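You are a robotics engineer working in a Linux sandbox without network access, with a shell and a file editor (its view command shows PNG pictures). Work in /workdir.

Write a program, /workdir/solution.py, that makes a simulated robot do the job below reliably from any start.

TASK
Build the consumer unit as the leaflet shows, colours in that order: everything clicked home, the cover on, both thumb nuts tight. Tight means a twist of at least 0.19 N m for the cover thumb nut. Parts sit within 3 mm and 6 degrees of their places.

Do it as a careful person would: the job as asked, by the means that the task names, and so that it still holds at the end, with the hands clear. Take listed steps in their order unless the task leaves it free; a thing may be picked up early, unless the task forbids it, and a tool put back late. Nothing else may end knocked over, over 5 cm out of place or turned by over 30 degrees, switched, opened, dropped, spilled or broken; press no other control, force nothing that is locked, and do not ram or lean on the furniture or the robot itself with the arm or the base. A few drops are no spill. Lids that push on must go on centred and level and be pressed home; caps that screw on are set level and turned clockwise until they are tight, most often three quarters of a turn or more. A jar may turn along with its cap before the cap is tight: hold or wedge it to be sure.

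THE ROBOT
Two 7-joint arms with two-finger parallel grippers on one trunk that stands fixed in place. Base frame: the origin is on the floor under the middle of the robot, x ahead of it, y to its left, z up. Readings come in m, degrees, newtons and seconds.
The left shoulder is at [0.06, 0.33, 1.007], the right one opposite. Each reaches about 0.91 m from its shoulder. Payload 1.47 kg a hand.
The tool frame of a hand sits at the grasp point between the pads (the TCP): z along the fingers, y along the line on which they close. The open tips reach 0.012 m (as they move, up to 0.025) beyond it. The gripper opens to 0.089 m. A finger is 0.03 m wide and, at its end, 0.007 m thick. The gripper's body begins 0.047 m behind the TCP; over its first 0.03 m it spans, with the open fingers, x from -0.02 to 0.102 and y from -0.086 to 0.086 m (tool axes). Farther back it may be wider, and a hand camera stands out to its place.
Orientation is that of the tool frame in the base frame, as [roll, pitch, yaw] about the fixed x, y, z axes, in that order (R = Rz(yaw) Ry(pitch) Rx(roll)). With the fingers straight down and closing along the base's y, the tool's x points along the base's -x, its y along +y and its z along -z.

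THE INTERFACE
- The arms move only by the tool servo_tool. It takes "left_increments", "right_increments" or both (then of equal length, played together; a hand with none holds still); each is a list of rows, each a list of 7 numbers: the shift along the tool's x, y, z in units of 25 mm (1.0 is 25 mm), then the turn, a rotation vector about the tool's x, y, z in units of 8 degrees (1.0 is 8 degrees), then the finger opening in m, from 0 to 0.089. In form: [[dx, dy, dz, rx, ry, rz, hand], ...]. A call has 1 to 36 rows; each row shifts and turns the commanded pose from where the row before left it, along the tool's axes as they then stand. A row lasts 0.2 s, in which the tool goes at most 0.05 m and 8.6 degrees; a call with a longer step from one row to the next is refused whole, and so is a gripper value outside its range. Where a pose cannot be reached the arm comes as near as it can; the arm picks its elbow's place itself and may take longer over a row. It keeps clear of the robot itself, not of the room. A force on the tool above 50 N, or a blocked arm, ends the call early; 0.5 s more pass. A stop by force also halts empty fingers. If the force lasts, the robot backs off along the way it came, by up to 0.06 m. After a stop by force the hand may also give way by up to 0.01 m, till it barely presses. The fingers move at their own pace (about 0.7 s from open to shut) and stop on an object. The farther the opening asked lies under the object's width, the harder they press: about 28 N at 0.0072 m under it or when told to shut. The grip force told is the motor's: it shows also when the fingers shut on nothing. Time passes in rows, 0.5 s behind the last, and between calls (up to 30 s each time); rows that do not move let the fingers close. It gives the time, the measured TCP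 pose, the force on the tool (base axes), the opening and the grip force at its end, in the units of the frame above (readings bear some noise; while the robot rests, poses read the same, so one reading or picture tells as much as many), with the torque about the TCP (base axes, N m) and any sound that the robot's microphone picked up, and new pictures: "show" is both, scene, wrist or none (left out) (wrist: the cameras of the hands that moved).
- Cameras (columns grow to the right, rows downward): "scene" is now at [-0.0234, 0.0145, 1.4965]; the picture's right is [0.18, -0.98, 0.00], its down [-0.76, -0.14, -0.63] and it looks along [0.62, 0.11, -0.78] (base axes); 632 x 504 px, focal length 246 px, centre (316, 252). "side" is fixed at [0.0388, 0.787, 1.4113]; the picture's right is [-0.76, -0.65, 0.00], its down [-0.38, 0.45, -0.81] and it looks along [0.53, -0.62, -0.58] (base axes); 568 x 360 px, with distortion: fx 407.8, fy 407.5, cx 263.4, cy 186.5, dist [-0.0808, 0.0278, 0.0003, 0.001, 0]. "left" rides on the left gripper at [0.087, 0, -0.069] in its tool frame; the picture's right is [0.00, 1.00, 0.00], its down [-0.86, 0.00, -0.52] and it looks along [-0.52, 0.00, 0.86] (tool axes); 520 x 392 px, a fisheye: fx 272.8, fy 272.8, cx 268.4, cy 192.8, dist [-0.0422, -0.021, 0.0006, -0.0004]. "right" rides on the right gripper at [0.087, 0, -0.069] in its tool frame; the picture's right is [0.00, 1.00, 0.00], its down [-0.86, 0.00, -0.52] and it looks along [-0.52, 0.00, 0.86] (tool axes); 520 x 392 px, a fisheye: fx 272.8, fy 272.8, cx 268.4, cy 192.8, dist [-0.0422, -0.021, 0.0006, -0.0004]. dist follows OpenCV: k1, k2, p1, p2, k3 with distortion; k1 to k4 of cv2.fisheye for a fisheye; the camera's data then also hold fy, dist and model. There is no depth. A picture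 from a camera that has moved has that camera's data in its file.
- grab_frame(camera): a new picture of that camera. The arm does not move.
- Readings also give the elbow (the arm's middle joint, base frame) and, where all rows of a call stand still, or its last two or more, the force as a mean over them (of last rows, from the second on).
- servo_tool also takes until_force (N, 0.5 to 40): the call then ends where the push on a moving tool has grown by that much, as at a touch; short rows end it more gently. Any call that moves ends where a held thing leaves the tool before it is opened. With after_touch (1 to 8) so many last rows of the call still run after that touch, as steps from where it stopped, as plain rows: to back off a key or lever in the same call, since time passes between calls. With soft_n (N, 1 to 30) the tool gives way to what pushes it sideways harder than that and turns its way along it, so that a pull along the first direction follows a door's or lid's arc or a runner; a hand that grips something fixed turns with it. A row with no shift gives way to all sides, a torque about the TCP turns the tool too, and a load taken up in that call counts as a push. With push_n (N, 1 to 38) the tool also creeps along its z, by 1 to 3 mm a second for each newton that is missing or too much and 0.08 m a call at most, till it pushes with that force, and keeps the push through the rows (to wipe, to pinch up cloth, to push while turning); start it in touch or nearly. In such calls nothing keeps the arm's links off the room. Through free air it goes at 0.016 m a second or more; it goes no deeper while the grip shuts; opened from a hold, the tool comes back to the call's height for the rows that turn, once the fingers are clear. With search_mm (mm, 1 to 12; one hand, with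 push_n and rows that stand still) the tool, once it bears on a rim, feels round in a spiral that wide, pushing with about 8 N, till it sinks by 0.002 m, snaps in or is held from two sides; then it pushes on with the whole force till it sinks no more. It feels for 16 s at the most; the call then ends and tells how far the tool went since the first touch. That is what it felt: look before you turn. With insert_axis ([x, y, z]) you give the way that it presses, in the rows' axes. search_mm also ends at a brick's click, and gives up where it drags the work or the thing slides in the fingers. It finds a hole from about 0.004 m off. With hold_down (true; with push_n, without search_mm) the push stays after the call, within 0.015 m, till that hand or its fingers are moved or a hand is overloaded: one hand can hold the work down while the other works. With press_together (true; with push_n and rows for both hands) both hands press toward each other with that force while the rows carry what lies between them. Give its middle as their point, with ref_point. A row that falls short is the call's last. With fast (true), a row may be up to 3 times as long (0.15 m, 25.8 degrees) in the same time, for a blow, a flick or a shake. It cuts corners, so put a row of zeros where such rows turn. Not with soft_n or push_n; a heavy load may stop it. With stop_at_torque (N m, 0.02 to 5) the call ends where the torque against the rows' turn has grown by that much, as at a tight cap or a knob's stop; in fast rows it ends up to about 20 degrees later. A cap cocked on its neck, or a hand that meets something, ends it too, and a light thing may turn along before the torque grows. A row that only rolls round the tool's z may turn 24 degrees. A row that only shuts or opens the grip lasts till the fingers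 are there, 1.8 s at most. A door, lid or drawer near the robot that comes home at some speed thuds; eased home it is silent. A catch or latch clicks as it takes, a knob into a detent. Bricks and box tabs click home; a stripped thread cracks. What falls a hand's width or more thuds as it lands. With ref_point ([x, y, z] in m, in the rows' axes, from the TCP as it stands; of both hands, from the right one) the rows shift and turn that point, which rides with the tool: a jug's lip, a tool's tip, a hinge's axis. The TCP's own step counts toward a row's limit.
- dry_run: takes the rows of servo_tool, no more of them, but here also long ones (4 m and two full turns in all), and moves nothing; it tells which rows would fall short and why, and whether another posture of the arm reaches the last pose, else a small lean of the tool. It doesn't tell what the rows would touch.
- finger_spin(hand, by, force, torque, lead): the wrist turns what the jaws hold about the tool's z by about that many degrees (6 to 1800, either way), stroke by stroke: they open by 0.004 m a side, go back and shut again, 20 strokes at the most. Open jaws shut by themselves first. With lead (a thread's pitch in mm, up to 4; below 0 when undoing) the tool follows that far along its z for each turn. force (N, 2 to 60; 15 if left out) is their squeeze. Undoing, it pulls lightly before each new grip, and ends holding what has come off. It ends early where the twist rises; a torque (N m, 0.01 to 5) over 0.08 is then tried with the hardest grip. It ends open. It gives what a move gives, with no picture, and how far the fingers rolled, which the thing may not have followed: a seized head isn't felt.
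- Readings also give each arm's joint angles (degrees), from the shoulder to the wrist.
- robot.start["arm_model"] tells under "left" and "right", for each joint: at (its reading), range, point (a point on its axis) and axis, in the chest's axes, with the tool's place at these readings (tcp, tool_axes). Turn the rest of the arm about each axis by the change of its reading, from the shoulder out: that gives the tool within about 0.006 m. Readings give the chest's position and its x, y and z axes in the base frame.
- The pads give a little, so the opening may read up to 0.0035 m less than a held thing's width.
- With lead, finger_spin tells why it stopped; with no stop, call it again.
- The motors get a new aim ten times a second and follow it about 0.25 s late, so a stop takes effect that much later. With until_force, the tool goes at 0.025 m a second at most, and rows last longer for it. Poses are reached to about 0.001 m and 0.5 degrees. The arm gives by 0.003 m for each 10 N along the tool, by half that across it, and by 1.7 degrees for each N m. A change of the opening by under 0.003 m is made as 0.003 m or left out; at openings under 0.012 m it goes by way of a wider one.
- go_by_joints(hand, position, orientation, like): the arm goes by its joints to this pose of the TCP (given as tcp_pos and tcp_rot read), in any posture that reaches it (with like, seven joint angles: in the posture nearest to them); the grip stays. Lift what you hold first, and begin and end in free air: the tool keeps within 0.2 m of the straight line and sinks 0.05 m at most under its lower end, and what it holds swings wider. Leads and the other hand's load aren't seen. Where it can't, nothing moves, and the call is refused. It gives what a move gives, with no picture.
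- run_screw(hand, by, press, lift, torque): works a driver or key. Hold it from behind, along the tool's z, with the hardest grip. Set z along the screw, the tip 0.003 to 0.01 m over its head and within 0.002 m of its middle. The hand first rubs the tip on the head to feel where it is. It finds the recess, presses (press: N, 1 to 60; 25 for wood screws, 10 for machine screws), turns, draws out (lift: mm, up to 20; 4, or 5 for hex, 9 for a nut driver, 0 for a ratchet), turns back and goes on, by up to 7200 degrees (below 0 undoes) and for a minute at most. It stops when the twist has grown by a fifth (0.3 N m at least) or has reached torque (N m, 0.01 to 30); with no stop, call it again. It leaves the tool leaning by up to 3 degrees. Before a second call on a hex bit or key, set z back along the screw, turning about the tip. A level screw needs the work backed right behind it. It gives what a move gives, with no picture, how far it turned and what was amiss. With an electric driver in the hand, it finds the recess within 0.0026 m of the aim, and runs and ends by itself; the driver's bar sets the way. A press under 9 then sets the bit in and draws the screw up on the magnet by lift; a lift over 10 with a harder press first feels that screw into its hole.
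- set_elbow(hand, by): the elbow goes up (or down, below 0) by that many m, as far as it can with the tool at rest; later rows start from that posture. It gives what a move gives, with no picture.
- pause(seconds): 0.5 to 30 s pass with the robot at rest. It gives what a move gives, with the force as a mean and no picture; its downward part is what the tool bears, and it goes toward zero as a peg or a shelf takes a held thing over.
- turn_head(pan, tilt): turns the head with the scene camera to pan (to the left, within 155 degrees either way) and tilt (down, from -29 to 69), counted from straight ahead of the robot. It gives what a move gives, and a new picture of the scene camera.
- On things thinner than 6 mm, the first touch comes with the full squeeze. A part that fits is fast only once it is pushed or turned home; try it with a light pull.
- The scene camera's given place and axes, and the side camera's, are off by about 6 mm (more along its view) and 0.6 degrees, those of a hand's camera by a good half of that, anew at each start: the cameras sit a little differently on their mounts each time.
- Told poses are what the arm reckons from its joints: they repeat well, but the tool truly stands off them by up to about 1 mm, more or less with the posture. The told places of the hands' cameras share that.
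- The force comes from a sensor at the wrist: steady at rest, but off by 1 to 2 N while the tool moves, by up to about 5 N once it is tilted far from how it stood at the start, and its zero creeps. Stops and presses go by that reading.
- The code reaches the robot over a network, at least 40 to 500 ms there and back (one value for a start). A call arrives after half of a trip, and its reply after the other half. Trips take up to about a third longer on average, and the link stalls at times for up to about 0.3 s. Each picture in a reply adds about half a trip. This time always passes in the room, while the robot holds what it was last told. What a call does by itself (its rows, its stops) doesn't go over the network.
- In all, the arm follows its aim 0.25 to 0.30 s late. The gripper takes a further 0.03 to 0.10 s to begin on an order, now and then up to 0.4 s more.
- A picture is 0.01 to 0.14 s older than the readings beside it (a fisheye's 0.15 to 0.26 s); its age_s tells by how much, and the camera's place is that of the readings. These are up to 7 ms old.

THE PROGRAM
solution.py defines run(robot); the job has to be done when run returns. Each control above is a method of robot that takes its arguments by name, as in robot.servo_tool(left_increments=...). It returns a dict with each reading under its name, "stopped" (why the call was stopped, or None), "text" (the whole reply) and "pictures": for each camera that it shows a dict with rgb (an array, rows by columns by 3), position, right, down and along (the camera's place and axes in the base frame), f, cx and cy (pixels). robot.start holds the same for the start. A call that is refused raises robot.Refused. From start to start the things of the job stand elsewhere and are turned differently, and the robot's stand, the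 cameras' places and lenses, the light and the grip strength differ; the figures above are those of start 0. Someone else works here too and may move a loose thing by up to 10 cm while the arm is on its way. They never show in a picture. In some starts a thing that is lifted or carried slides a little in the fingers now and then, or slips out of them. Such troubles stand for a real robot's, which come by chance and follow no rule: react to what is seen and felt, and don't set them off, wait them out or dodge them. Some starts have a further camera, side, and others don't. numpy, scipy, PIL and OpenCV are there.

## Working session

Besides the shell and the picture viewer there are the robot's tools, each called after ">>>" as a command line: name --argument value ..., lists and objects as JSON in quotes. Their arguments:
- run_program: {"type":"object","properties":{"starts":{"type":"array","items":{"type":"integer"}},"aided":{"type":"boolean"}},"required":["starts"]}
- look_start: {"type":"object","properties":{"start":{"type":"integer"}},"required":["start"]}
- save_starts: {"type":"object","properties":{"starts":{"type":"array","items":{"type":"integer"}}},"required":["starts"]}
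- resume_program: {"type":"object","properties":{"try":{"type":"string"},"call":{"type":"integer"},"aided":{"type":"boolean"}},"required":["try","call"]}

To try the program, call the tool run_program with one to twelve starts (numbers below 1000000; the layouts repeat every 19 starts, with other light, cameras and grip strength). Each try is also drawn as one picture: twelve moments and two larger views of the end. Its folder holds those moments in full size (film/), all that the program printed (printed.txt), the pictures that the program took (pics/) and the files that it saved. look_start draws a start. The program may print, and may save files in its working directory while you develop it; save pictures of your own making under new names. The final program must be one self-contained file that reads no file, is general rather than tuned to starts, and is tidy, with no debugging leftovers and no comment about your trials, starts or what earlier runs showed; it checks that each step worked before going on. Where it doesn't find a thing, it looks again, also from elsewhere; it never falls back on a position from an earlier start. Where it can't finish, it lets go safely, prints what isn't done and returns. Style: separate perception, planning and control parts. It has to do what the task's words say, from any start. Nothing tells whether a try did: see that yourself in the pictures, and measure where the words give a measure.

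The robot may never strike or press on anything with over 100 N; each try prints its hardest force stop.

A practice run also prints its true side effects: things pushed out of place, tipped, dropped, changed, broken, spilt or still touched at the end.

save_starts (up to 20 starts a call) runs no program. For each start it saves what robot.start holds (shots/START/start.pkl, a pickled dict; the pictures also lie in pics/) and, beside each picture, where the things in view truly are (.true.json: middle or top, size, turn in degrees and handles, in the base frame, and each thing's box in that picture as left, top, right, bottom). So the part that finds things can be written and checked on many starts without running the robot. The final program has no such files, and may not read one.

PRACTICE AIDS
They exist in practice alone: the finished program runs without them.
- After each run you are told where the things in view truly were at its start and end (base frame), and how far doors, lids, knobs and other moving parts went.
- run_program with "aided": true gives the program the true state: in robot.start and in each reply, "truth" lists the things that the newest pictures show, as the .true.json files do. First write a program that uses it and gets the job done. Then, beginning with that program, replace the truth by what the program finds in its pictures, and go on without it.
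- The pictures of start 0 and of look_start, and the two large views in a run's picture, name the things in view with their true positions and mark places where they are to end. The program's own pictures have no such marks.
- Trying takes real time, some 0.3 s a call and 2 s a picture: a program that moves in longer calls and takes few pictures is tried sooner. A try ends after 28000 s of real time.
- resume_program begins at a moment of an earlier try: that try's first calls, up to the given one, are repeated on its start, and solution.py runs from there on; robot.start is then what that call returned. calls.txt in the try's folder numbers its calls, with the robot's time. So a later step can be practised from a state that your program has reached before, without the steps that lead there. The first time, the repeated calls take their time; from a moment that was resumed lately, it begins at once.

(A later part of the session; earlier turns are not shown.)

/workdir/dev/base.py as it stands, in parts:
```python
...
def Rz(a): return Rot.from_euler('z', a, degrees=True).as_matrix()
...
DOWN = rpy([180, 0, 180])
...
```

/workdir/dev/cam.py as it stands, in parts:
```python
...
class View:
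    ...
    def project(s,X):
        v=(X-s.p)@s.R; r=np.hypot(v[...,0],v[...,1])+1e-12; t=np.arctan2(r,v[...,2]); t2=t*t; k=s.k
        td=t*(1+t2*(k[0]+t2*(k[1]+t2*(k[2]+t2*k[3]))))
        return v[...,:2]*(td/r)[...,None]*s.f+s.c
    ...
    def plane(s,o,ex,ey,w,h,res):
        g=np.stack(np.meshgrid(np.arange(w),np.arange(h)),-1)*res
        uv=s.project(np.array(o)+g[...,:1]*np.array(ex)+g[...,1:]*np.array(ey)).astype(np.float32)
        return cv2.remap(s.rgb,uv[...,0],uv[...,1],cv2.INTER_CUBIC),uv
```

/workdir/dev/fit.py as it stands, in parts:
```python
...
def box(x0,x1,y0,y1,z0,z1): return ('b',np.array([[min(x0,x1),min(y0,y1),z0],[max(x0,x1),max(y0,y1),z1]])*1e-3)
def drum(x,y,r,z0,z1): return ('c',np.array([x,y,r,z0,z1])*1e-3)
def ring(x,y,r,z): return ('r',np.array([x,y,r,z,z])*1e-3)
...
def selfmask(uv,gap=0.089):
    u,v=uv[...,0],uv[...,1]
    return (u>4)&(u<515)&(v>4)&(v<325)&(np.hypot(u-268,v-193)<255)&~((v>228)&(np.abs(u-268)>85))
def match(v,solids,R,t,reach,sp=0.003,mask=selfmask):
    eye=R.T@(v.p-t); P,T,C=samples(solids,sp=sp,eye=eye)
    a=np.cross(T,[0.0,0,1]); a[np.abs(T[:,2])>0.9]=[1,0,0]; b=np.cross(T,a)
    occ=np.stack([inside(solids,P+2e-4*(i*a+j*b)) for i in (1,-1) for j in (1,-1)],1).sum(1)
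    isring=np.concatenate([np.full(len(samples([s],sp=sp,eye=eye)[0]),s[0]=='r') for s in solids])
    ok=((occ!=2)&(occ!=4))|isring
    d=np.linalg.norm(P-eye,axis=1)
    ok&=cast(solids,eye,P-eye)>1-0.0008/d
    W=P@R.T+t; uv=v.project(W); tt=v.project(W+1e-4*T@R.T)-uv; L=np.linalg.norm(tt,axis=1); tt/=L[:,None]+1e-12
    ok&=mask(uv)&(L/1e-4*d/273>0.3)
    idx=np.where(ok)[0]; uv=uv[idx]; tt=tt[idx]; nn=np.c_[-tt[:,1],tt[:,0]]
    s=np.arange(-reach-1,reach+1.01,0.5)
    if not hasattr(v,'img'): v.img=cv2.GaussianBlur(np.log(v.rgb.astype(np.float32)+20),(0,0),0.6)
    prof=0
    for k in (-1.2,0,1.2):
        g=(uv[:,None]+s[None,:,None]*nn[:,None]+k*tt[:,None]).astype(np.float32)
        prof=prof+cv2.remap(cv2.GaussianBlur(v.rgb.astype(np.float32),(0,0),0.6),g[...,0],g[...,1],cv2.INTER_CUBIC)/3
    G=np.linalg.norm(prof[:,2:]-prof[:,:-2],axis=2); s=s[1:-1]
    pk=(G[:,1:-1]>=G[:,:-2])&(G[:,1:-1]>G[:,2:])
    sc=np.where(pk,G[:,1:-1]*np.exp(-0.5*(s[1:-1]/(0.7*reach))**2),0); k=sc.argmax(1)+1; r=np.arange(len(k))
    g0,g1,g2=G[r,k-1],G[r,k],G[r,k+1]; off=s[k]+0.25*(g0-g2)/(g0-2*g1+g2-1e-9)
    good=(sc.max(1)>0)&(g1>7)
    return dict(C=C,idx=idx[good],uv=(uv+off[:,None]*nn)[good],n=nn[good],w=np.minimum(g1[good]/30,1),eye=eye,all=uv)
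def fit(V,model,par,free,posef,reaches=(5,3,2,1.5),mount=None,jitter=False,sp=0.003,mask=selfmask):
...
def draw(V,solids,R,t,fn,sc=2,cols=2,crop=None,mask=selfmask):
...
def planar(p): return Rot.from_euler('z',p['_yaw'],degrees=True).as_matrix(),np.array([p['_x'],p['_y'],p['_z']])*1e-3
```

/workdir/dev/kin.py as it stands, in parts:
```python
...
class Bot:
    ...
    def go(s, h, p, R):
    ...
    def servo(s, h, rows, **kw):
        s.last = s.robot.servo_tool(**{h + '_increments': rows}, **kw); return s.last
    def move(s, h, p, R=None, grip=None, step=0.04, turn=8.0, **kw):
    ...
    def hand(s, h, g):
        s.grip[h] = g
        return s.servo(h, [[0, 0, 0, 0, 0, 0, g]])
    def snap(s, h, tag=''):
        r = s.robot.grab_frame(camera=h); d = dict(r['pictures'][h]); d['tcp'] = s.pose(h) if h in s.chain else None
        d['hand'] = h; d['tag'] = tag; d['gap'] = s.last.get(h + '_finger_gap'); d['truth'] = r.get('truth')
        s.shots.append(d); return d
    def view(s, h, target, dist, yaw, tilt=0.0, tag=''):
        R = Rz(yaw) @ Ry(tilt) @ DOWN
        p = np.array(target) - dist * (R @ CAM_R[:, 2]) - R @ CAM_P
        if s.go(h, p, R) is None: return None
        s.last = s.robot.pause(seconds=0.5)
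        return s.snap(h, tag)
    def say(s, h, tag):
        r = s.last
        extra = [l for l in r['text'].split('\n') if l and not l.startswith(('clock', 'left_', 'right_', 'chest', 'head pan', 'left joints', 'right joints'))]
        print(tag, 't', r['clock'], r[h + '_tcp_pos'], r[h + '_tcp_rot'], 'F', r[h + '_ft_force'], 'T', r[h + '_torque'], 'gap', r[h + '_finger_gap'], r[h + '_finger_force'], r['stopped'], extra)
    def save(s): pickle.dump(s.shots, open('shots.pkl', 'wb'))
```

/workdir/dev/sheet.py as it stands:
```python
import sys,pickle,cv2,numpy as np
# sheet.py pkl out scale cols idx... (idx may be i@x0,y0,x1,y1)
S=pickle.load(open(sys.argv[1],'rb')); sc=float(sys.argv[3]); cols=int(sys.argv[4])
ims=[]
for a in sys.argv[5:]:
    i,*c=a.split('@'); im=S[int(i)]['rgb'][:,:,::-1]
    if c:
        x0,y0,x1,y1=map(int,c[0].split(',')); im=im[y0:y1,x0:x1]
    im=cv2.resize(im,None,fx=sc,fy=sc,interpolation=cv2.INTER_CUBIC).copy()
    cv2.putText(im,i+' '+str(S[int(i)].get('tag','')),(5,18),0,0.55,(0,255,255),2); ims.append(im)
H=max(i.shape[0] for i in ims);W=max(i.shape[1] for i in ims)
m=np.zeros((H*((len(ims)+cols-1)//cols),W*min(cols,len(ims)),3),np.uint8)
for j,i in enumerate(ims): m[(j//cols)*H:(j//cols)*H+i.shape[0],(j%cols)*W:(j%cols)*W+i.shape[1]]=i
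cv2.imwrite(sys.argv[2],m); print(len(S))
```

View /workdir/v/a.png

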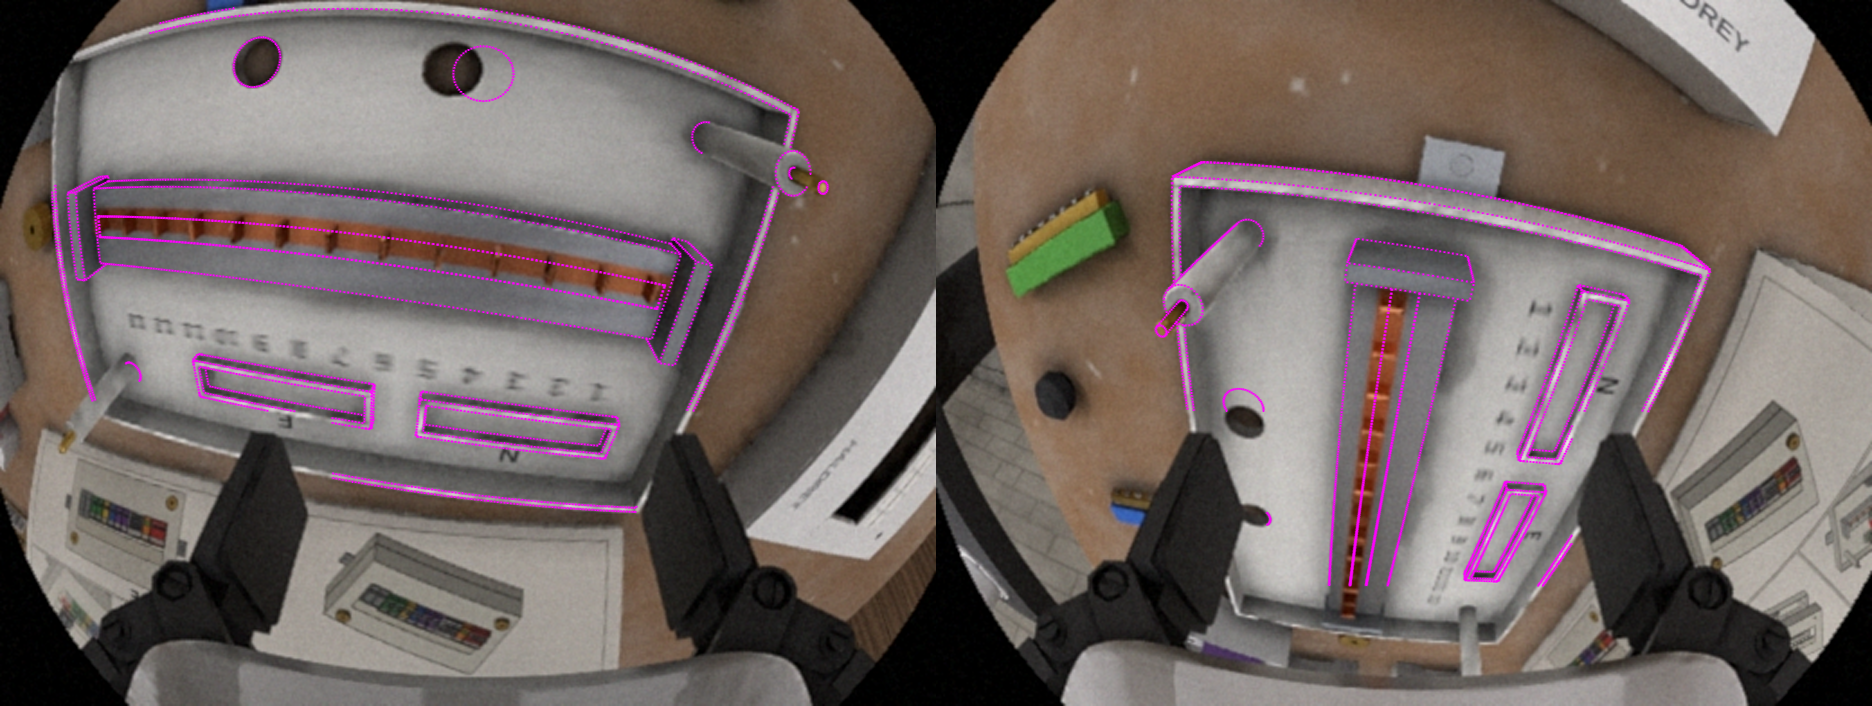

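```bash
cd /workdir; sed -i 's/    ok=((occ!=2)&(occ!=4))|isring/    isside=np.concatenate([(np.abs(samples([s],sp=sp,eye=eye)[1][:,2])>0.9)\&(s[0]=="c") for s in solids])\n    ok=((occ!=2)\&(occ!=4))|isring|(isside\&(occ<4))/' dev/fit.py
cat > dev/fitparts.py <<'EOF'
from fit import *
S=pickle.load(open('runs/006_start0/shots.pkl','rb'))
ML=np.array([4.02,-0.36,1.75,-1.56,-7.86,3.09])*1e-3; MR=np.array([0.32,4.11,-3.84,-6.85,3.5,-3.16])*1e-3
def VV(*idx): return [View(S[i],ML if S[i]['hand']=='left' else MR) for i in idx]
def G(p): return type('o',(),p)
def module(p):
    g=G(p); w=g.w/2
    s=[box(-w,w,-g.l,g.l,g.nz,g.sh),box(-w,w,-g.l,-g.nw,0,g.nz),box(-w,w,g.nw,g.l,0,g.nz),box(-w+g.ins,w-g.ins,-g.nl,g.nl,g.sh,g.top)]
    if 'ty' in p: s+=[box(-g.tw,g.tw,g.ty-g.tl,g.ty+g.tl,g.top,g.tz)]
    return s
def lying(p):
    R=Rot.from_euler('z',p['_yaw'],degrees=True).as_matrix()@Rot.from_euler('y',p['sg']*90,degrees=True).as_matrix()
    return R,np.array([p['_x'],p['_y'],p['_z']])*1e-3-R@np.array([0,0,p['hh']*1e-3])
def near(V,X,lim=0.3): return [v for v in V if selfmask(v.project(np.array(X))) and np.linalg.norm(v.p-X)<lim]
if __name__=='__main__':
    base=dict(l=41,nz=5,sh=48,nw=17.7,ins=0.5,nl=22.5,top=68,_z=740)
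    V=VV(34,35,23,24,25)
    p=dict(base,w=17.6,ty=-10,tl=4,tw=5,tz=77,_x=535,_y=-146,_yaw=-89)
    p,_=fit(V,module,p,[k for k in p if k not in ('_z',)],planar,(4,3,2,1.5),sp=0.002); draw(V[:4],module(p),*planar(p),'v/a0.png',2.4,4,440)
    V=VV(26,27,28,29)
    p=dict(base,w=35.6,ty=-10,tl=4,tw=12,tz=77,_x=598,_y=-272,_z=757.8,_yaw=-102,sg=1,hh=38.5)
    p,_=fit(V,module,p,[k for k in p if k not in ('sg','hh')],lying,(6,4,3,2,1.5),sp=0.002); draw(V[:4],module(p),*lying(p),'v/a1.png',2.4,4,440)
    V=VV(32,33,29,27)
    def blank(p):
        g=G(p); return [box(-g.w,g.w,-g.l,g.l,g.a,g.b),box(-g.w2,g.w2,-g.l2,g.l2,g.b,g.c),box(-g.w0,g.w0,-g.l0,g.l0,0,g.a)]
    p=dict(w=8.7,l=26,a=6,b=8,w2=7,l2=14,c=20,w0=8.5,l0=22,_x=649,_y=-352,_z=740,_yaw=117)
    p,_=fit(V,blank,p,[k for k in p if k not in ('_z',)],planar,(3,2,1.5),sp=0.001); draw(V[:4],blank(p),*planar(p),'v/a2.png',4,4,440)
    V=VV(16,1,2,3)
    def grom(p):
        g=G(p); return [drum(0,0,g.r0,0,g.a),drum(0,0,g.r1,g.a,g.b),drum(0,0,g.r2,g.b,g.c)]
    p=dict(r0=9.4,a=7,r1=13.5,b=10,r2=8,c=22,_x=502,_y=157,_z=740,_yaw=0)
    p,_=fit(V,grom,p,['_x','_y'],planar,(3,2,1.5),sp=0.001); draw(V[:4],grom(p),*planar(p),'v/a3.png',5,4,440)
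    cv2.imwrite('v/a.png',np.vstack([cv2.imread(f'v/a{i}.png') for i in range(4)]))
EOF
time python3 dev/fitparts.py | grep -v reach
```

```text
{'l': 40.98, 'nz': 4.79, 'sh': 48.56, 'nw': 17.02, 'ins': 0.12, 'nl': 22.24, 'top': 66.33, 'w': 17.45, 'ty': -10.93, 'tl': 3.54, 'tw': 5.78, 'tz': 75.42, '_x': 534.29, '_y': -146.56, '_yaw': -89.13}
{'l': 40.8, 'nz': 5.87, 'sh': 49.6, 'nw': 17.88, 'ins': -0.23, 'nl': 22.44, 'top': 66.6, '_z': 757.09, 'w': 34.96, 'ty': -12.08, 'tl': 2.01, 'tw': 11.36, 'tz': 72.22, '_x': 597.01, '_y': -272.47, '_yaw': -101.06}
{'w': 8.59, 'l': 25.82, 'a': 9.24, 'b': 9.29, 'w2': 6.65, 'l2': 13.58, 'c': 18.56, 'w0': 8.6, 'l0': 21.3, '_x': 648.46, '_y': -352.06, '_yaw': 116.5}Traceback (most recent call last):
  File "/workdir/dev/fitparts.py", line 32, in <module>
    p,_=fit(V,grom,p,['_x','_y'],planar,(3,2,1.5),sp=0.001); draw(V[:4],grom(p),*planar(p),'v/a3.png',5,4,440)
        ~~~^^^^^^^^^^^^^^^^^^^^^^^^^^^^^^^^^^^^^^^^^^^^^^^^
  File "/workdir/dev/fit.py", line 85, in fit
    p=apply(x); R,t=posef(p); M=[match(v,model(p),R,t,reach,sp,mask) for v in V]
                                 ~~~~~^^^^^^^^^^^^^^^^^^^^^^^^^^^^^^
  File "/workdir/dev/fit.py", line 67, in match
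    prof=prof+cv2.remap(cv2.GaussianBlur(v.rgb.astype(np.float32),(0,0),0.6),g[...,0],g[...,1],cv2.INTER_CUBIC)/3
              ~~~~~~~~~^^^^^^^^^^^^^^^^^^^^^^^^^^^^^^^^^^^^^^^^^^^^^^^^^^^^^^^^^^^^^^^^^^^^^^^^^^^^^^^^^^^^^^^^
cv2.error: OpenCV(4.12.0) /io/opencv/modules/imgproc/src/imgwarp.cpp:1703: error: (-215:Assertion failed) !_map1.empty() in function 'remap'


real	0m1.779s
user	0m1.812s
sys	0m0.144s
```

View /workdir/v/a.png

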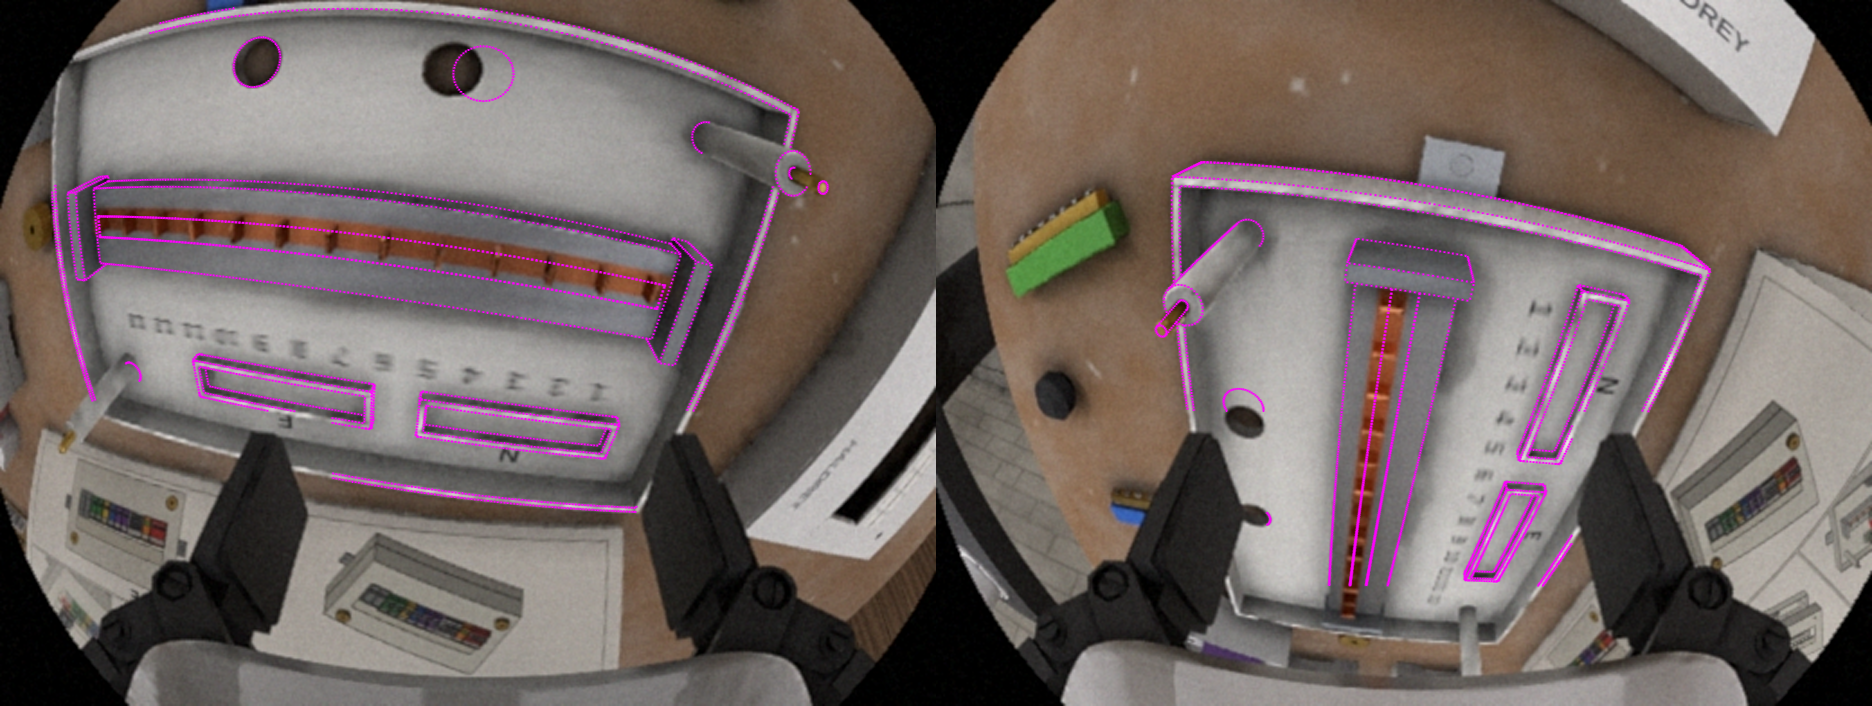

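```bash
cd /workdir; cat > dev/e4.py <<'EOF'
def run(robot):
    b = Bot(robot)
    b.go('right', [0.40, -0.40, 1.0], Rz(-60) @ DOWN)
    h = 'left'
    for tg, dist, yaw, tilt in [([0.502, 0.157, 0.751], 0.15, -10, -30), ([0.502, 0.157, 0.751], 0.14, -40, -10), ([0.458, 0.388, 0.747], 0.15, -30, -30), ([0.524, 0.243, 0.747], 0.16, -50, -25), ([0.524, 0.243, 0.747], 0.16, 24, -25),
                                ([0.60, 0.50, 0.76], 0.2, -16, -20), ([0.57, 0.43, 0.78], 0.16, -16, 10), ([0.77, 0.5, 0.78], 0.17, -106, 10), ([0.69, 0.13, 0.76], 0.15, -90, 0), ([0.68, 0.2, 0.76], 0.14, -40, 0)]:
        b.view(h, tg, dist, yaw, tilt)
    b.go('left', [0.45, 0.02, 1.0], DOWN)
    for g in (0.089, 0.045, 0.0):
        b.hand('left', g); b.say('left', 'gap')
        b.view('right', [0.45, 0.02, 1.02], 0.21, 90, -40, 'fing'); b.snap('left', 'own')
    b.go('left', [0.45, 0.02, 1.0], Rz(-90) @ DOWN)
    for g in (0.0, 0.045, 0.089):
        b.hand('left', g); b.say('left', 'gap'); b.last = robot.pause(seconds=0.5)
        b.snap('right', 'fing'); b.snap('left', 'own')
    b.go('left', [0.40, 0.40, 1.0], Rz(-60) @ DOWN)
    h = 'right'
    for tg, dist, yaw, tilt in [([0.649, -0.352, 0.75], 0.15, 27, -25), ([0.649, -0.352, 0.75], 0.15, 100, -25), ([0.51, -0.212, 0.751], 0.15, 20, -30)]:
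        b.view(h, tg, dist, yaw, tilt)
    b.save()
EOF
cat dev/base.py dev/kin.py dev/e4.py > solution.py; sed -i "s/        print('go', h.*/        if s.last['stopped']: print('go', h, s.last['stopped'])/" dev/kin.py;  cat dev/base.py dev/kin.py dev/e4.py > solution.py
```

```text
(no output)
```

>>> run_program --starts '[0]'

```text
start 0: the program ran to its end; ended at 90 s after 70 calls; force stops 0; side effects: none; picture: runs/007_start0/film.png
truly, at the start (base frame, m): consumer unit cover middle [0.676, 0.468, 0.761], turned -16.0 degrees; main switch module middle [0.856, -0.231, 0.758], turned 140.0 degrees; surge module middle [0.746, -0.321, 0.749], turned -78.0 degrees; earth leakage module middle [0.598, -0.272, 0.758], turned -102.0 degrees; purple breaker middle [0.654, -0.14, 0.778], turned -91.0 degrees; purple breaker middle [0.598, -0.038, 0.778], turned -103.0 degrees; blue breaker middle [0.769, -0.136, 0.778], turned -99.0 degrees; yellow breaker middle [0.705, -0.194, 0.778], turned -99.0 degrees; green breaker middle [0.585, -0.102, 0.778], turned -95.0 degrees; green breaker middle [0.535, -0.146, 0.778], turned -89.0 degrees; neutral bar middle [0.558, 0.076, 0.747], turned -169.0 degrees; earth bar middle [0.524, 0.243, 0.747], turned -156.0 degrees; cable grommet middle [0.51, -0.212, 0.751], turned -174.0 degrees; cable grommet middle [0.502, 0.157, 0.751], turned 69.0 degrees; blanking plate middle [0.649, -0.352, 0.75], turned 117.0 degrees; cover thumb nut middle [0.458, 0.388, 0.747], turned 21.0 degrees
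truly, at the end (base frame, m): consumer unit cover middle [0.676, 0.468, 0.761], turned -16.0 degrees; main switch module middle [0.856, -0.231, 0.758], turned 140.0 degrees; surge module middle [0.746, -0.321, 0.749], turned -78.0 degrees; earth leakage module middle [0.598, -0.272, 0.758], turned -102.0 degrees; purple breaker middle [0.654, -0.14, 0.778], turned -91.0 degrees; purple breaker middle [0.598, -0.038, 0.778], turned -103.0 degrees; blue breaker middle [0.769, -0.136, 0.778], turned -99.0 degrees; yellow breaker middle [0.705, -0.194, 0.778], turned -99.0 degrees; green breaker middle [0.585, -0.102, 0.778], turned -95.0 degrees; green breaker middle [0.535, -0.146, 0.778], turned -89.0 degrees; neutral bar middle [0.558, 0.076, 0.747], turned -169.0 degrees; earth bar middle [0.524, 0.243, 0.747], turned -156.0 degrees; cable grommet middle [0.51, -0.212, 0.751], turned -174.0 degrees; cable grommet middle [0.502, 0.157, 0.751], turned 69.0 degrees; blanking plate middle [0.649, -0.352, 0.75], turned 117.0 degrees; cover thumb nut middle [0.458, 0.388, 0.747], turned 21.0 degrees
gap t 51.8 [0.4497, 0.0196, 1.0003] [-179.9, 0.0, -180.0] F [0.4, 0.1, -0.1] T [-0.01, 0.06, 0.0] gap 0.0889 0.1 None []
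gap t 59.4 [0.4497, 0.0196, 1.0003] [-179.9, 0.0, -180.0] F [0.4, 0.2, -0.2] T [-0.02, 0.06, 0.0] gap 0.0451 0.1 None []
gap t 62.7 [0.4497, 0.0197, 1.0003] [-179.9, 0.0, -180.0] F [0.4, 0.1, -0.1] T [-0.02, 0.06, 0.0] gap 0.0 21.5 None []
gap t 71.7 [0.45, 0.0194, 0.9997] [180.0, -0.1, 90.1] F [0.5, 0.1, 0.0] T [-0.02, 0.08, 0.0] gap 0.0 21.7 None []
gap t 74.2 [0.45, 0.0194, 0.9997] [180.0, -0.1, 90.1] F [0.5, 0.3, 0.0] T [-0.04, 0.08, 0.0] gap 0.0451 0.2 None []
gap t 76.6 [0.45, 0.0194, 0.9997] [180.0, -0.1, 90.1] F [0.4, 0.3, 0.0] T [-0.04, 0.06, 0.0] gap 0.0886 0.1 None []
```

```bash
cd /workdir; K=runs/007_start0/shots.pkl; python3 dev/sheet.py $K v/a0.png 3.5 4 0@205,135,335,245 1@205,135,335,245 2@205,135,335,245 3@205,135,335,245 4@205,135,335,245 22@205,135,335,245 23@205,135,335,245 24@205,135,335,245;  python3 dev/sheet.py $K v/a1.png 0.875 4 5 6 7 9 10 14 16 20; python3 -c "
import cv2,numpy as np
a,b=cv2.imread('v/a0.png'),cv2.imread('v/a1.png'); w=min(a.shape[1],b.shape[1]); cv2.imwrite('v/a.png',np.vstack([a[:,:w],b[:,:w]]))"
```

```text
25
25
```

View /workdir/v/a.png

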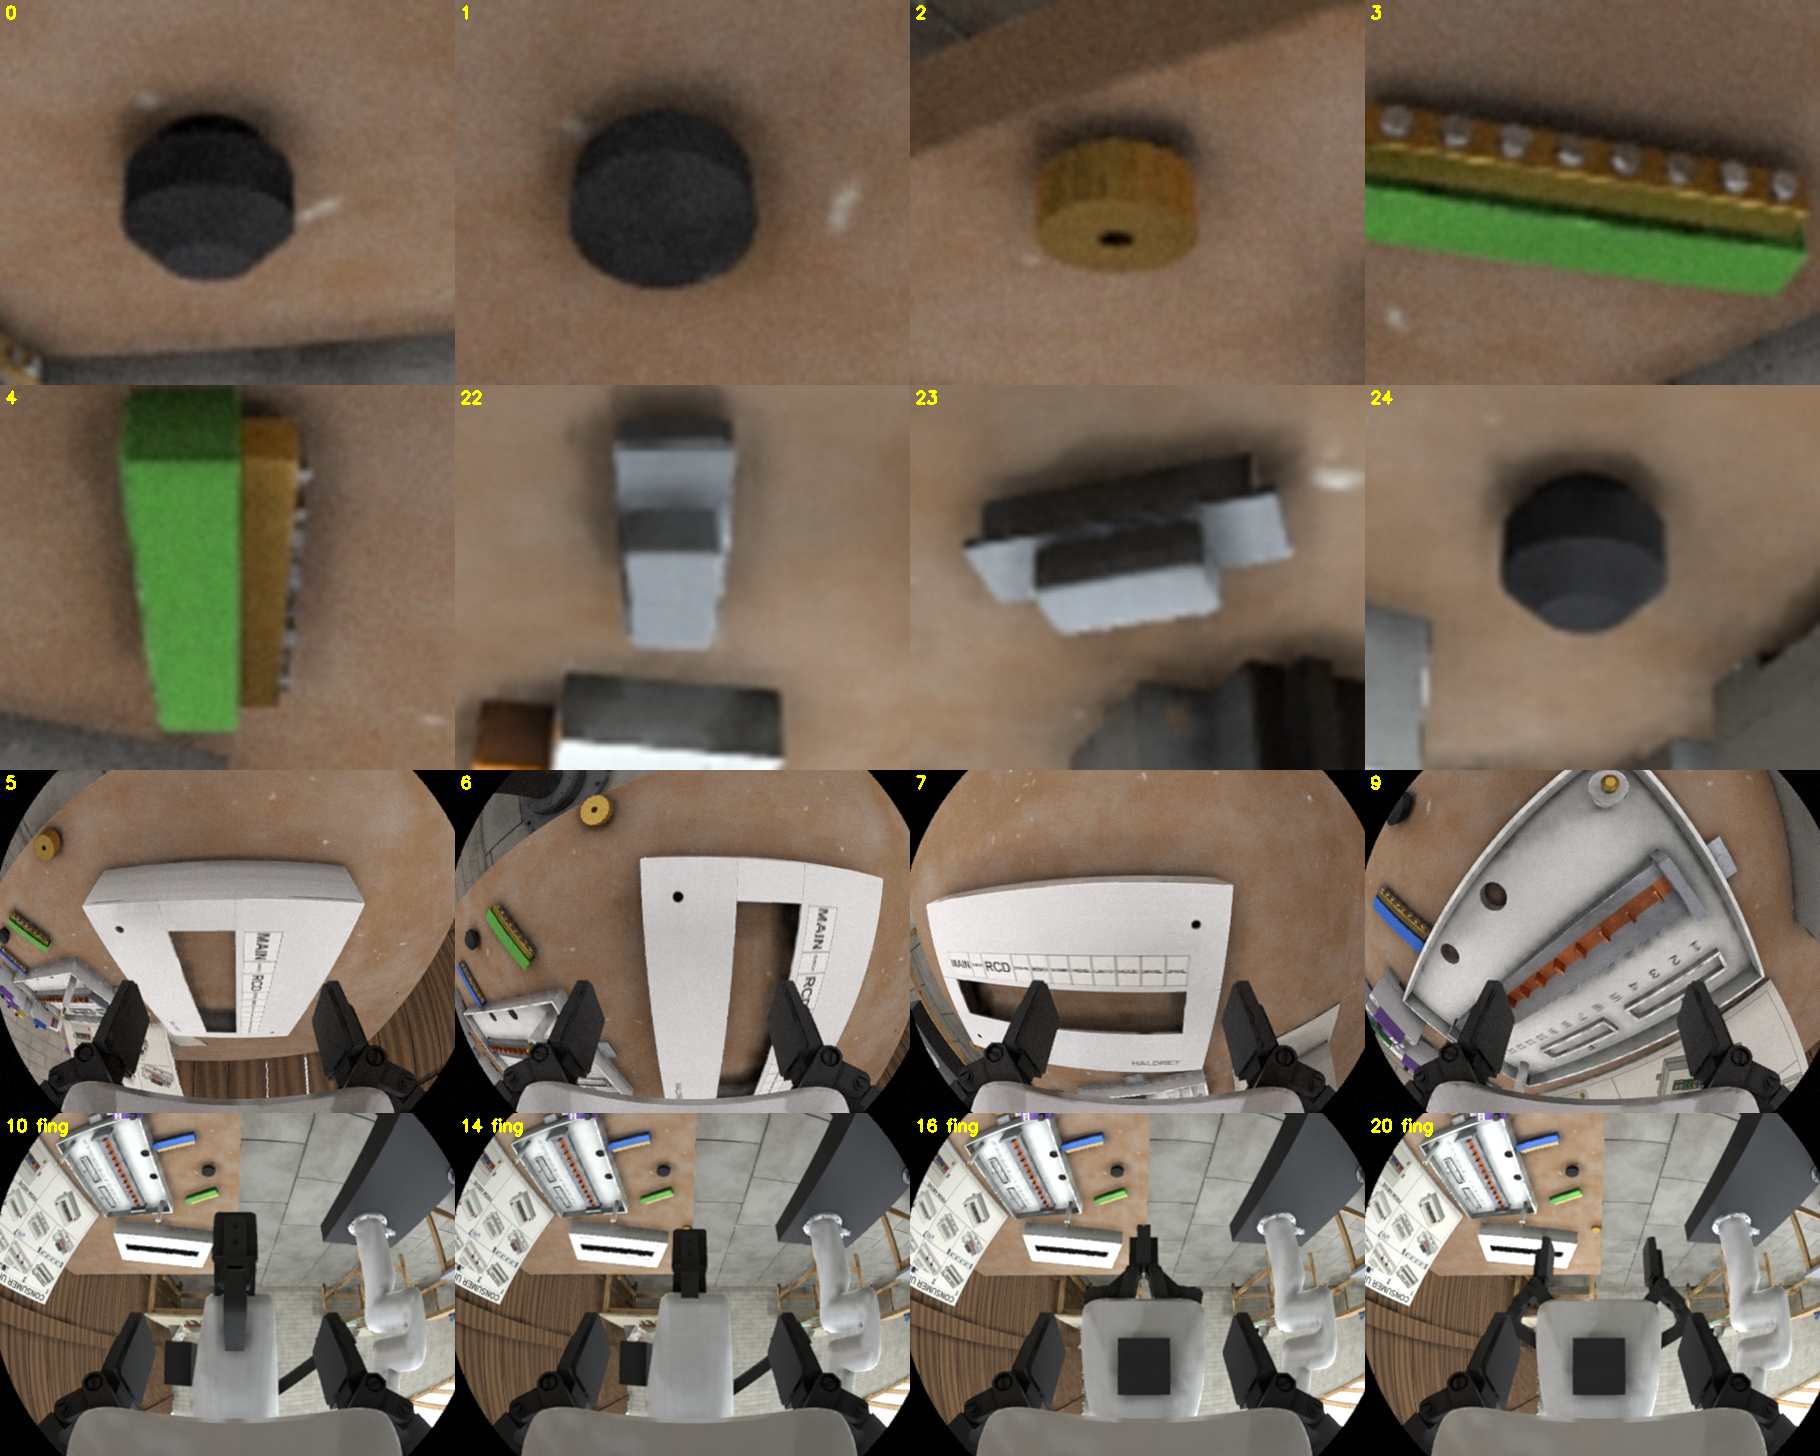

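```bash
cd /workdir; cat > /tmp/t.py <<'EOF'
import sys; sys.path.insert(0,'dev')
from fitparts import *
S2=pickle.load(open('runs/007_start0/shots.pkl','rb'))
ims=[]
for i,ax,off in [(16,1,-0.012),(18,1,-0.012),(20,1,-0.012),(14,0,0.005),(12,0,0.028)]:
    p,R=S2[i+1]['tcp']; v=View(S2[i],MR); o=1-ax
    sg=np.sign((v.p-p)@R[:,o])
    im,_=v.plane(p+R[:,o]*sg*abs(off)-R[:,ax]*0.08-R[:,2]*0.08,R[:,ax],R[:,2],480,360,0.001/3); im=(255*(im/255.)**0.6).astype(np.uint8)
    for k in range(0,480,30): im[:,k]=im[:,k]//2+np.array([0,127,127] if k!=240 else [127,0,0],np.uint8)
    for k in range(0,360,30): im[k]=im[k]//2+np.array([0,127,127] if k!=240 else [127,0,0],np.uint8)
    ims.append(im)
ims.append(ims[0]*0)
cv2.imwrite('v/a.png',np.vstack([np.hstack(ims[:3]),np.hstack(ims[3:])])[:,:,::-1])
def V2(*idx): return [View(S2[i],ML if S2[i]['hand']=='left' else MR) for i in idx]
def cover(p):
    g=G(p); L,W,T=145,95,3; a=g.H-g.t
    return [box(-L,L,g.y1,W,a,g.H),box(-L,L,-W,g.y0,a,g.H),box(-L,g.x0,-W,W,a,g.H),box(g.x1,L,-W,W,a,g.H),box(-L,L,W-T,W,0,g.H),box(-L,L,-W,-W+T,0,g.H),box(L-T,L,-W,W,0,g.H),box(-L,-L+T,-W,W,0,g.H),ring(g.px,g.py,g.r,g.H),ring(-g.px,-g.py,g.r,g.H)]
V=VV(18,19,20)+V2(5,6,7)
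p=dict(H=42,t=2,x0=-118,x1=118,y0=-35,y1=11,px=120,py=72,r=3,_x=676,_y=468,_z=740,_yaw=-16)
p,_=fit(V,cover,p,[k for k in p if k not in ('_z','t')],planar,(4,3,2,1.5),sp=0.003); draw(V[:6],cover(p),*planar(p),'v/a0.png',1,3)
def grom(p):
    g=G(p); return [drum(0,0,g.r0,0,g.a),drum(0,0,g.r1,g.a,g.b),ring(0,0,g.r2,g.c)]
V=VV(16)+V2(0,1)
p=dict(r0=9.4,a=7,r1=13.5,b=17,r2=8,c=22,_x=502,_y=157,_z=740,_yaw=0)
p,_=fit(V,grom,p,['_x','_y','r0','a','r1','b','r2','c'],planar,(3,2,1.5),sp=0.001)
def nut(p):
    g=G(p); return [drum(0,0,g.r0,0,g.a),ring(0,0,g.r2,g.a)]
V=VV(17)+V2(2,6)
p=dict(r0=11.5,a=14,r2=2.3,_x=458,_y=388,_z=740,_yaw=0)
p,_=fit(V,nut,p,['_x','_y','r0','a','r2'],planar,(3,2,1.5),sp=0.001)
def blank(p):
    g=G(p); return [box(-g.w,g.w,-g.l,g.l,g.a,g.b),box(-g.w2,g.w2,-g.l2,g.l2,g.b,g.c),box(-g.w0,g.w0,-g.l0,g.l0,0,g.a)]
V=VV(32,33)+V2(22,23)
p=dict(w=8.7,l=26,a=8,b=10,w2=7,l2=14,c=20,w0=8.5,l0=22,_x=649,_y=-352,_z=740,_yaw=117)
p,_=fit(V,blank,p,[k for k in p if k not in ('_z',)],planar,(3,2,1.5),sp=0.001)
def bar(p):
    g=G(p); return [box(-g.l,g.l,-g.w,g.w,0,g.a),box(-g.l2,g.l2,-g.w2,g.w2,g.a,g.b)]
def barpose(p):
    R=Rot.from_euler('z',p['_yaw'],degrees=True).as_matrix()@Rot.from_euler('x',p['sg']*90,degrees=True).as_matrix()
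    return R,np.array([p['_x'],p['_y'],p['_z']])*1e-3-R@np.array([0,0,0.012])
V=VV(15)+V2(3,4)
p=dict(l=40,w=7,a=14,l2=37,w2=4.5,b=22,_x=524,_y=243,_z=747,_yaw=-156,sg=1)
p,_=fit(V,bar,p,[k for k in p if k not in ('sg','_z')],barpose,(3,2,1.5),sp=0.001)
p=dict(l=40,w=7,a=14,l2=37,w2=4.5,b=22,_x=524,_y=243,_z=747,_yaw=-156,sg=-1)
p,_=fit(V,bar,p,[k for k in p if k not in ('sg','_z')],barpose,(3,2,1.5),sp=0.001)
pb,m,_=pickle.load(open('/tmp/base.pkl','rb'))
def rail(p):
    g=G(p); s=[box(-117.3,117.3,-12-g.rw,-12+g.rw,g.r0,g.rz),box(-115,115,g.by-g.bw,g.by+g.bw,g.rz,g.bz),ring(g.h0,g.hy,g.hr,g.fl),ring(g.h1,g.hy,g.hr,g.fl)]
    return s+[box(g.tx+18*k-g.tt,g.tx+18*k+g.tt,g.by-g.tw,g.by+g.tw,g.bz,g.tz) for k in range(-6,7)]
V=VV(2,4,5,7,8,11,12)+V2(8,9)
p=dict(rw=17.5,r0=12,rz=18.5,by=-16,bw=4.7,bz=19,h0=-30,h1=40,hy=-75,hr=9.6,fl=7.6,tx=0,tt=0.7,tw=3.5,tz=26,**{k:pb[k] for k in ('_x','_y','_z','_yaw')})
p,_=fit(V,rail,p,[k for k in p if k[0]!='_'],planar,(3,2,1.5),sp=0.001); draw(V[-2:],rail(p),*planar(p),'v/a1.png',1.5,2)
a=[cv2.imread(f) for f in ('v/a.png','v/a1.png')]; cv2.imwrite('v/a.png',np.vstack([a[0],a[1][:450,:1440]]))
EOF
python3 /tmp/t.py | grep -v "reach [432]"
```

```text
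reach 1.5 n 5500 med 0.207
{'H': 41.65, 'x0': -117.41, 'x1': 117.09, 'y0': -34.72, 'y1': 11.16, 'px': 119.99, 'py': 71.86, 'r': 2.99, '_x': 676.13, '_y': 468.58, '_yaw': -16.13}
reach 1.5 n 687 med 0.232
{'_x': 502.63, '_y': 157.44, 'r0': 7.95, 'a': 6.73, 'r1': 13.35, 'b': 15.5, 'r2': 7.05, 'c': 21.62}
reach 1.5 n 652 med 0.309
{'_x': 457.7, '_y': 388.42, 'r0': 12.38, 'a': 13.37, 'r2': 2.38}
reach 1.5 n 1074 med 0.348
{'w': 8.6, 'l': 25.56, 'a': 8.09, 'b': 10.02, 'w2': 6.79, 'l2': 13.57, 'c': 19.18, 'w0': 8.37, 'l0': 22.22, '_x': 648.4, '_y': -352.17, '_yaw': 116.3}
reach 1.5 n 759 med 0.317
{'l': 40.08, 'w': 6.15, 'a': 11.18, 'l2': 37.14, 'w2': 2.99, 'b': 21.82, '_x': 524.49, '_y': 244.43, '_yaw': -155.92}
reach 1.5 n 651 med 0.311
{'l': 40.09, 'w': 6.37, 'a': 15.57, 'l2': 40.08, 'w2': 6.08, 'b': 23.39, '_x': 524.75, '_y': 243.83, '_yaw': -155.79}
reach 1.5 n 10016 med 0.309
{'rw': 17.36, 'r0': 7.83, 'rz': 19.12, 'by': -15.87, 'bw': 4.8, 'bz': 19.12, 'h0': -30.04, 'h1': 39.82, 'hy': -74.73, 'hr': 9.64, 'fl': 7.57, 'tx': -0.16, 'tt': 0.5, 'tw': 4.28, 'tz': 26.66}
```

View /workdir/v/a.png

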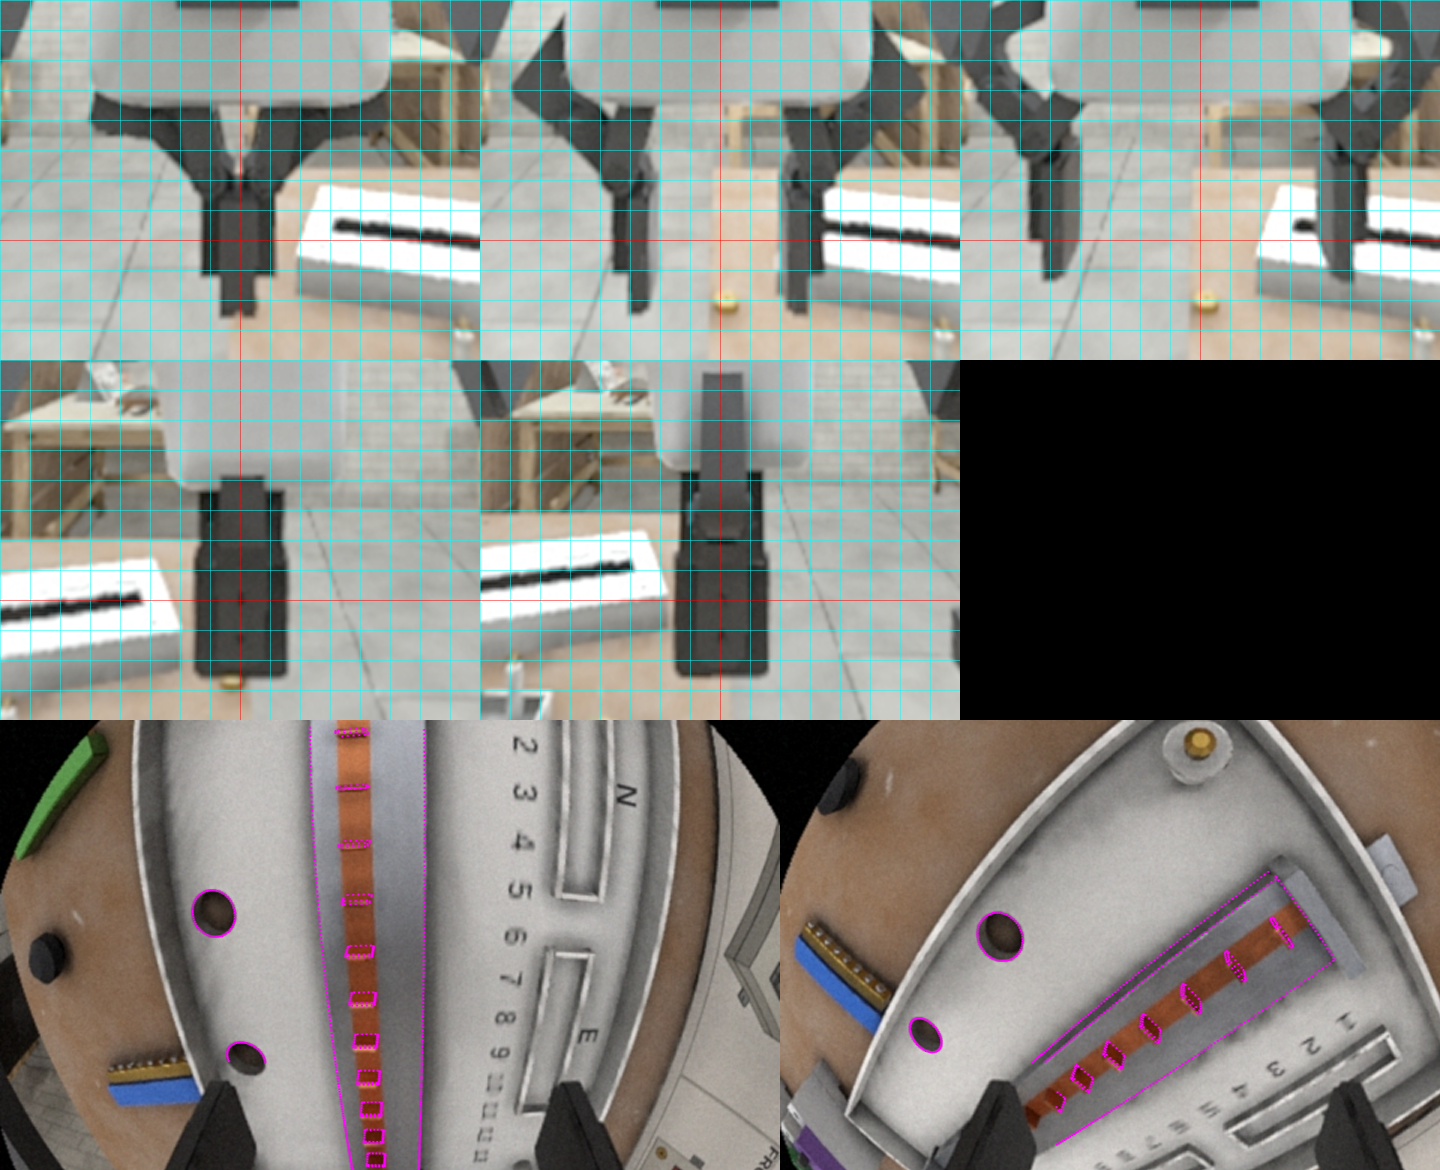

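```bash
cd /workdir; cat >> dev/kin.py <<'EOF'

UP = np.array([0, 0, 1.])
def tip(g): return 0.012 + np.sqrt(0.055 ** 2 - (g / 2 - 0.008) ** 2) - 0.0411
B0 = np.array([0.69535, 0.13561, 0.74]); BR = Rz(-89.87)
def W(x, y, z): return B0 + BR @ np.array([x, y, z]) * 1e-3
EOF
cat > dev/e5.py <<'EOF'
def run(robot):
    b = Bot(robot); h = 'left'
    b.go('right', [0.40, -0.40, 1.0], Rz(-60) @ DOWN)
    R = Rz(-90) @ DOWN
    b.go(h, [0.50, 0.33, 0.80], R)
    for g in (0.089, 0.07, 0.045, 0.02):
        b.hand(h, g)
        b.move(h, [0.50, 0.33, 0.74 + tip(g) + 0.004], R); b.say(h, 'above')
        b.move(h, [0.50, 0.33, 0.74 + tip(g) - 0.004], R, step=0.0007, until_force=3); b.say(h, 'touch %.4f' % (0.74 + tip(g)))
        b.move(h, [0.50, 0.33, 0.79], R)
    # grommet
    g = np.array([0.5026, 0.1574, 0.74 + 0.009 + tip(0.027)])
    b.hand(h, 0.045); b.go(h, g + 0.05 * UP, R); b.move(h, g, R); b.say(h, 'at'); b.snap(h, 'pre')
    b.hand(h, 0.019); b.say(h, 'grip'); b.move(h, g + 0.08 * UP, R); b.snap(h, 'held')
    t = W(-30, -75, 7.6 + 9) + tip(0.027) * UP
    b.move(h, t + 0.08 * UP, R); b.move(h, t + 0.004 * UP, R); b.move(h, t + 0.003 * UP, R); b.say(h, 'over'); b.snap(h, 'over')
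    for k in range(8):
        b.move(h, t - 0.016 * UP, R, step=0.001, until_force=5); b.say(h, 'push')
        if 'click' in b.last['text']: break
    b.last = b.servo(h, [[0, 0, 0, 0, 0, 0, 0.019]] * 10, push_n=30); b.say(h, 'push30')
    b.hand(h, 0.04); b.say(h, 'open'); b.move(h, t + 0.1 * UP, R); b.snap(h, 'after')
    # breaker
    Rb = Rz(-103); c = np.array([0.598, -0.038, 0.74])
    G = Rz(0) @ DOWN
    g = c + Rb @ np.array([0.007, 0, 0.0505 + tip(0.045)])
    b.hand(h, 0.06); b.go(h, g + 0.07 * UP, Rb @ G); b.move(h, g, Rb @ G); b.snap(h, 'pre')
    b.hand(h, 0.036); b.say(h, 'grip'); b.move(h, g + 0.1 * UP); b.snap(h, 'held')
    t = W(-18 + 7, -12, 13 + 50.5) + tip(0.045) * UP; R = BR @ G
    b.move(h, t + 0.08 * UP, R); b.move(h, t + 0.018 * UP, R); b.move(h, t + 0.016 * UP, R); b.say(h, 'over'); b.snap(h, 'over')
    for k in range(8):
        b.move(h, t - 0.012 * UP, R, step=0.001, until_force=5); b.say(h, 'push')
        if 'click' in b.last['text']: break
    b.last = b.servo(h, [[0, 0, 0, 0, 0, 0, 0.036]] * 10, push_n=30); b.say(h, 'push30')
    b.hand(h, 0.06); b.say(h, 'open'); b.move(h, t + 0.1 * UP, R); b.snap(h, 'after')
    b.save()
EOF
cat dev/base.py dev/kin.py dev/e5.py > solution.py
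```

```text
(no output)
```

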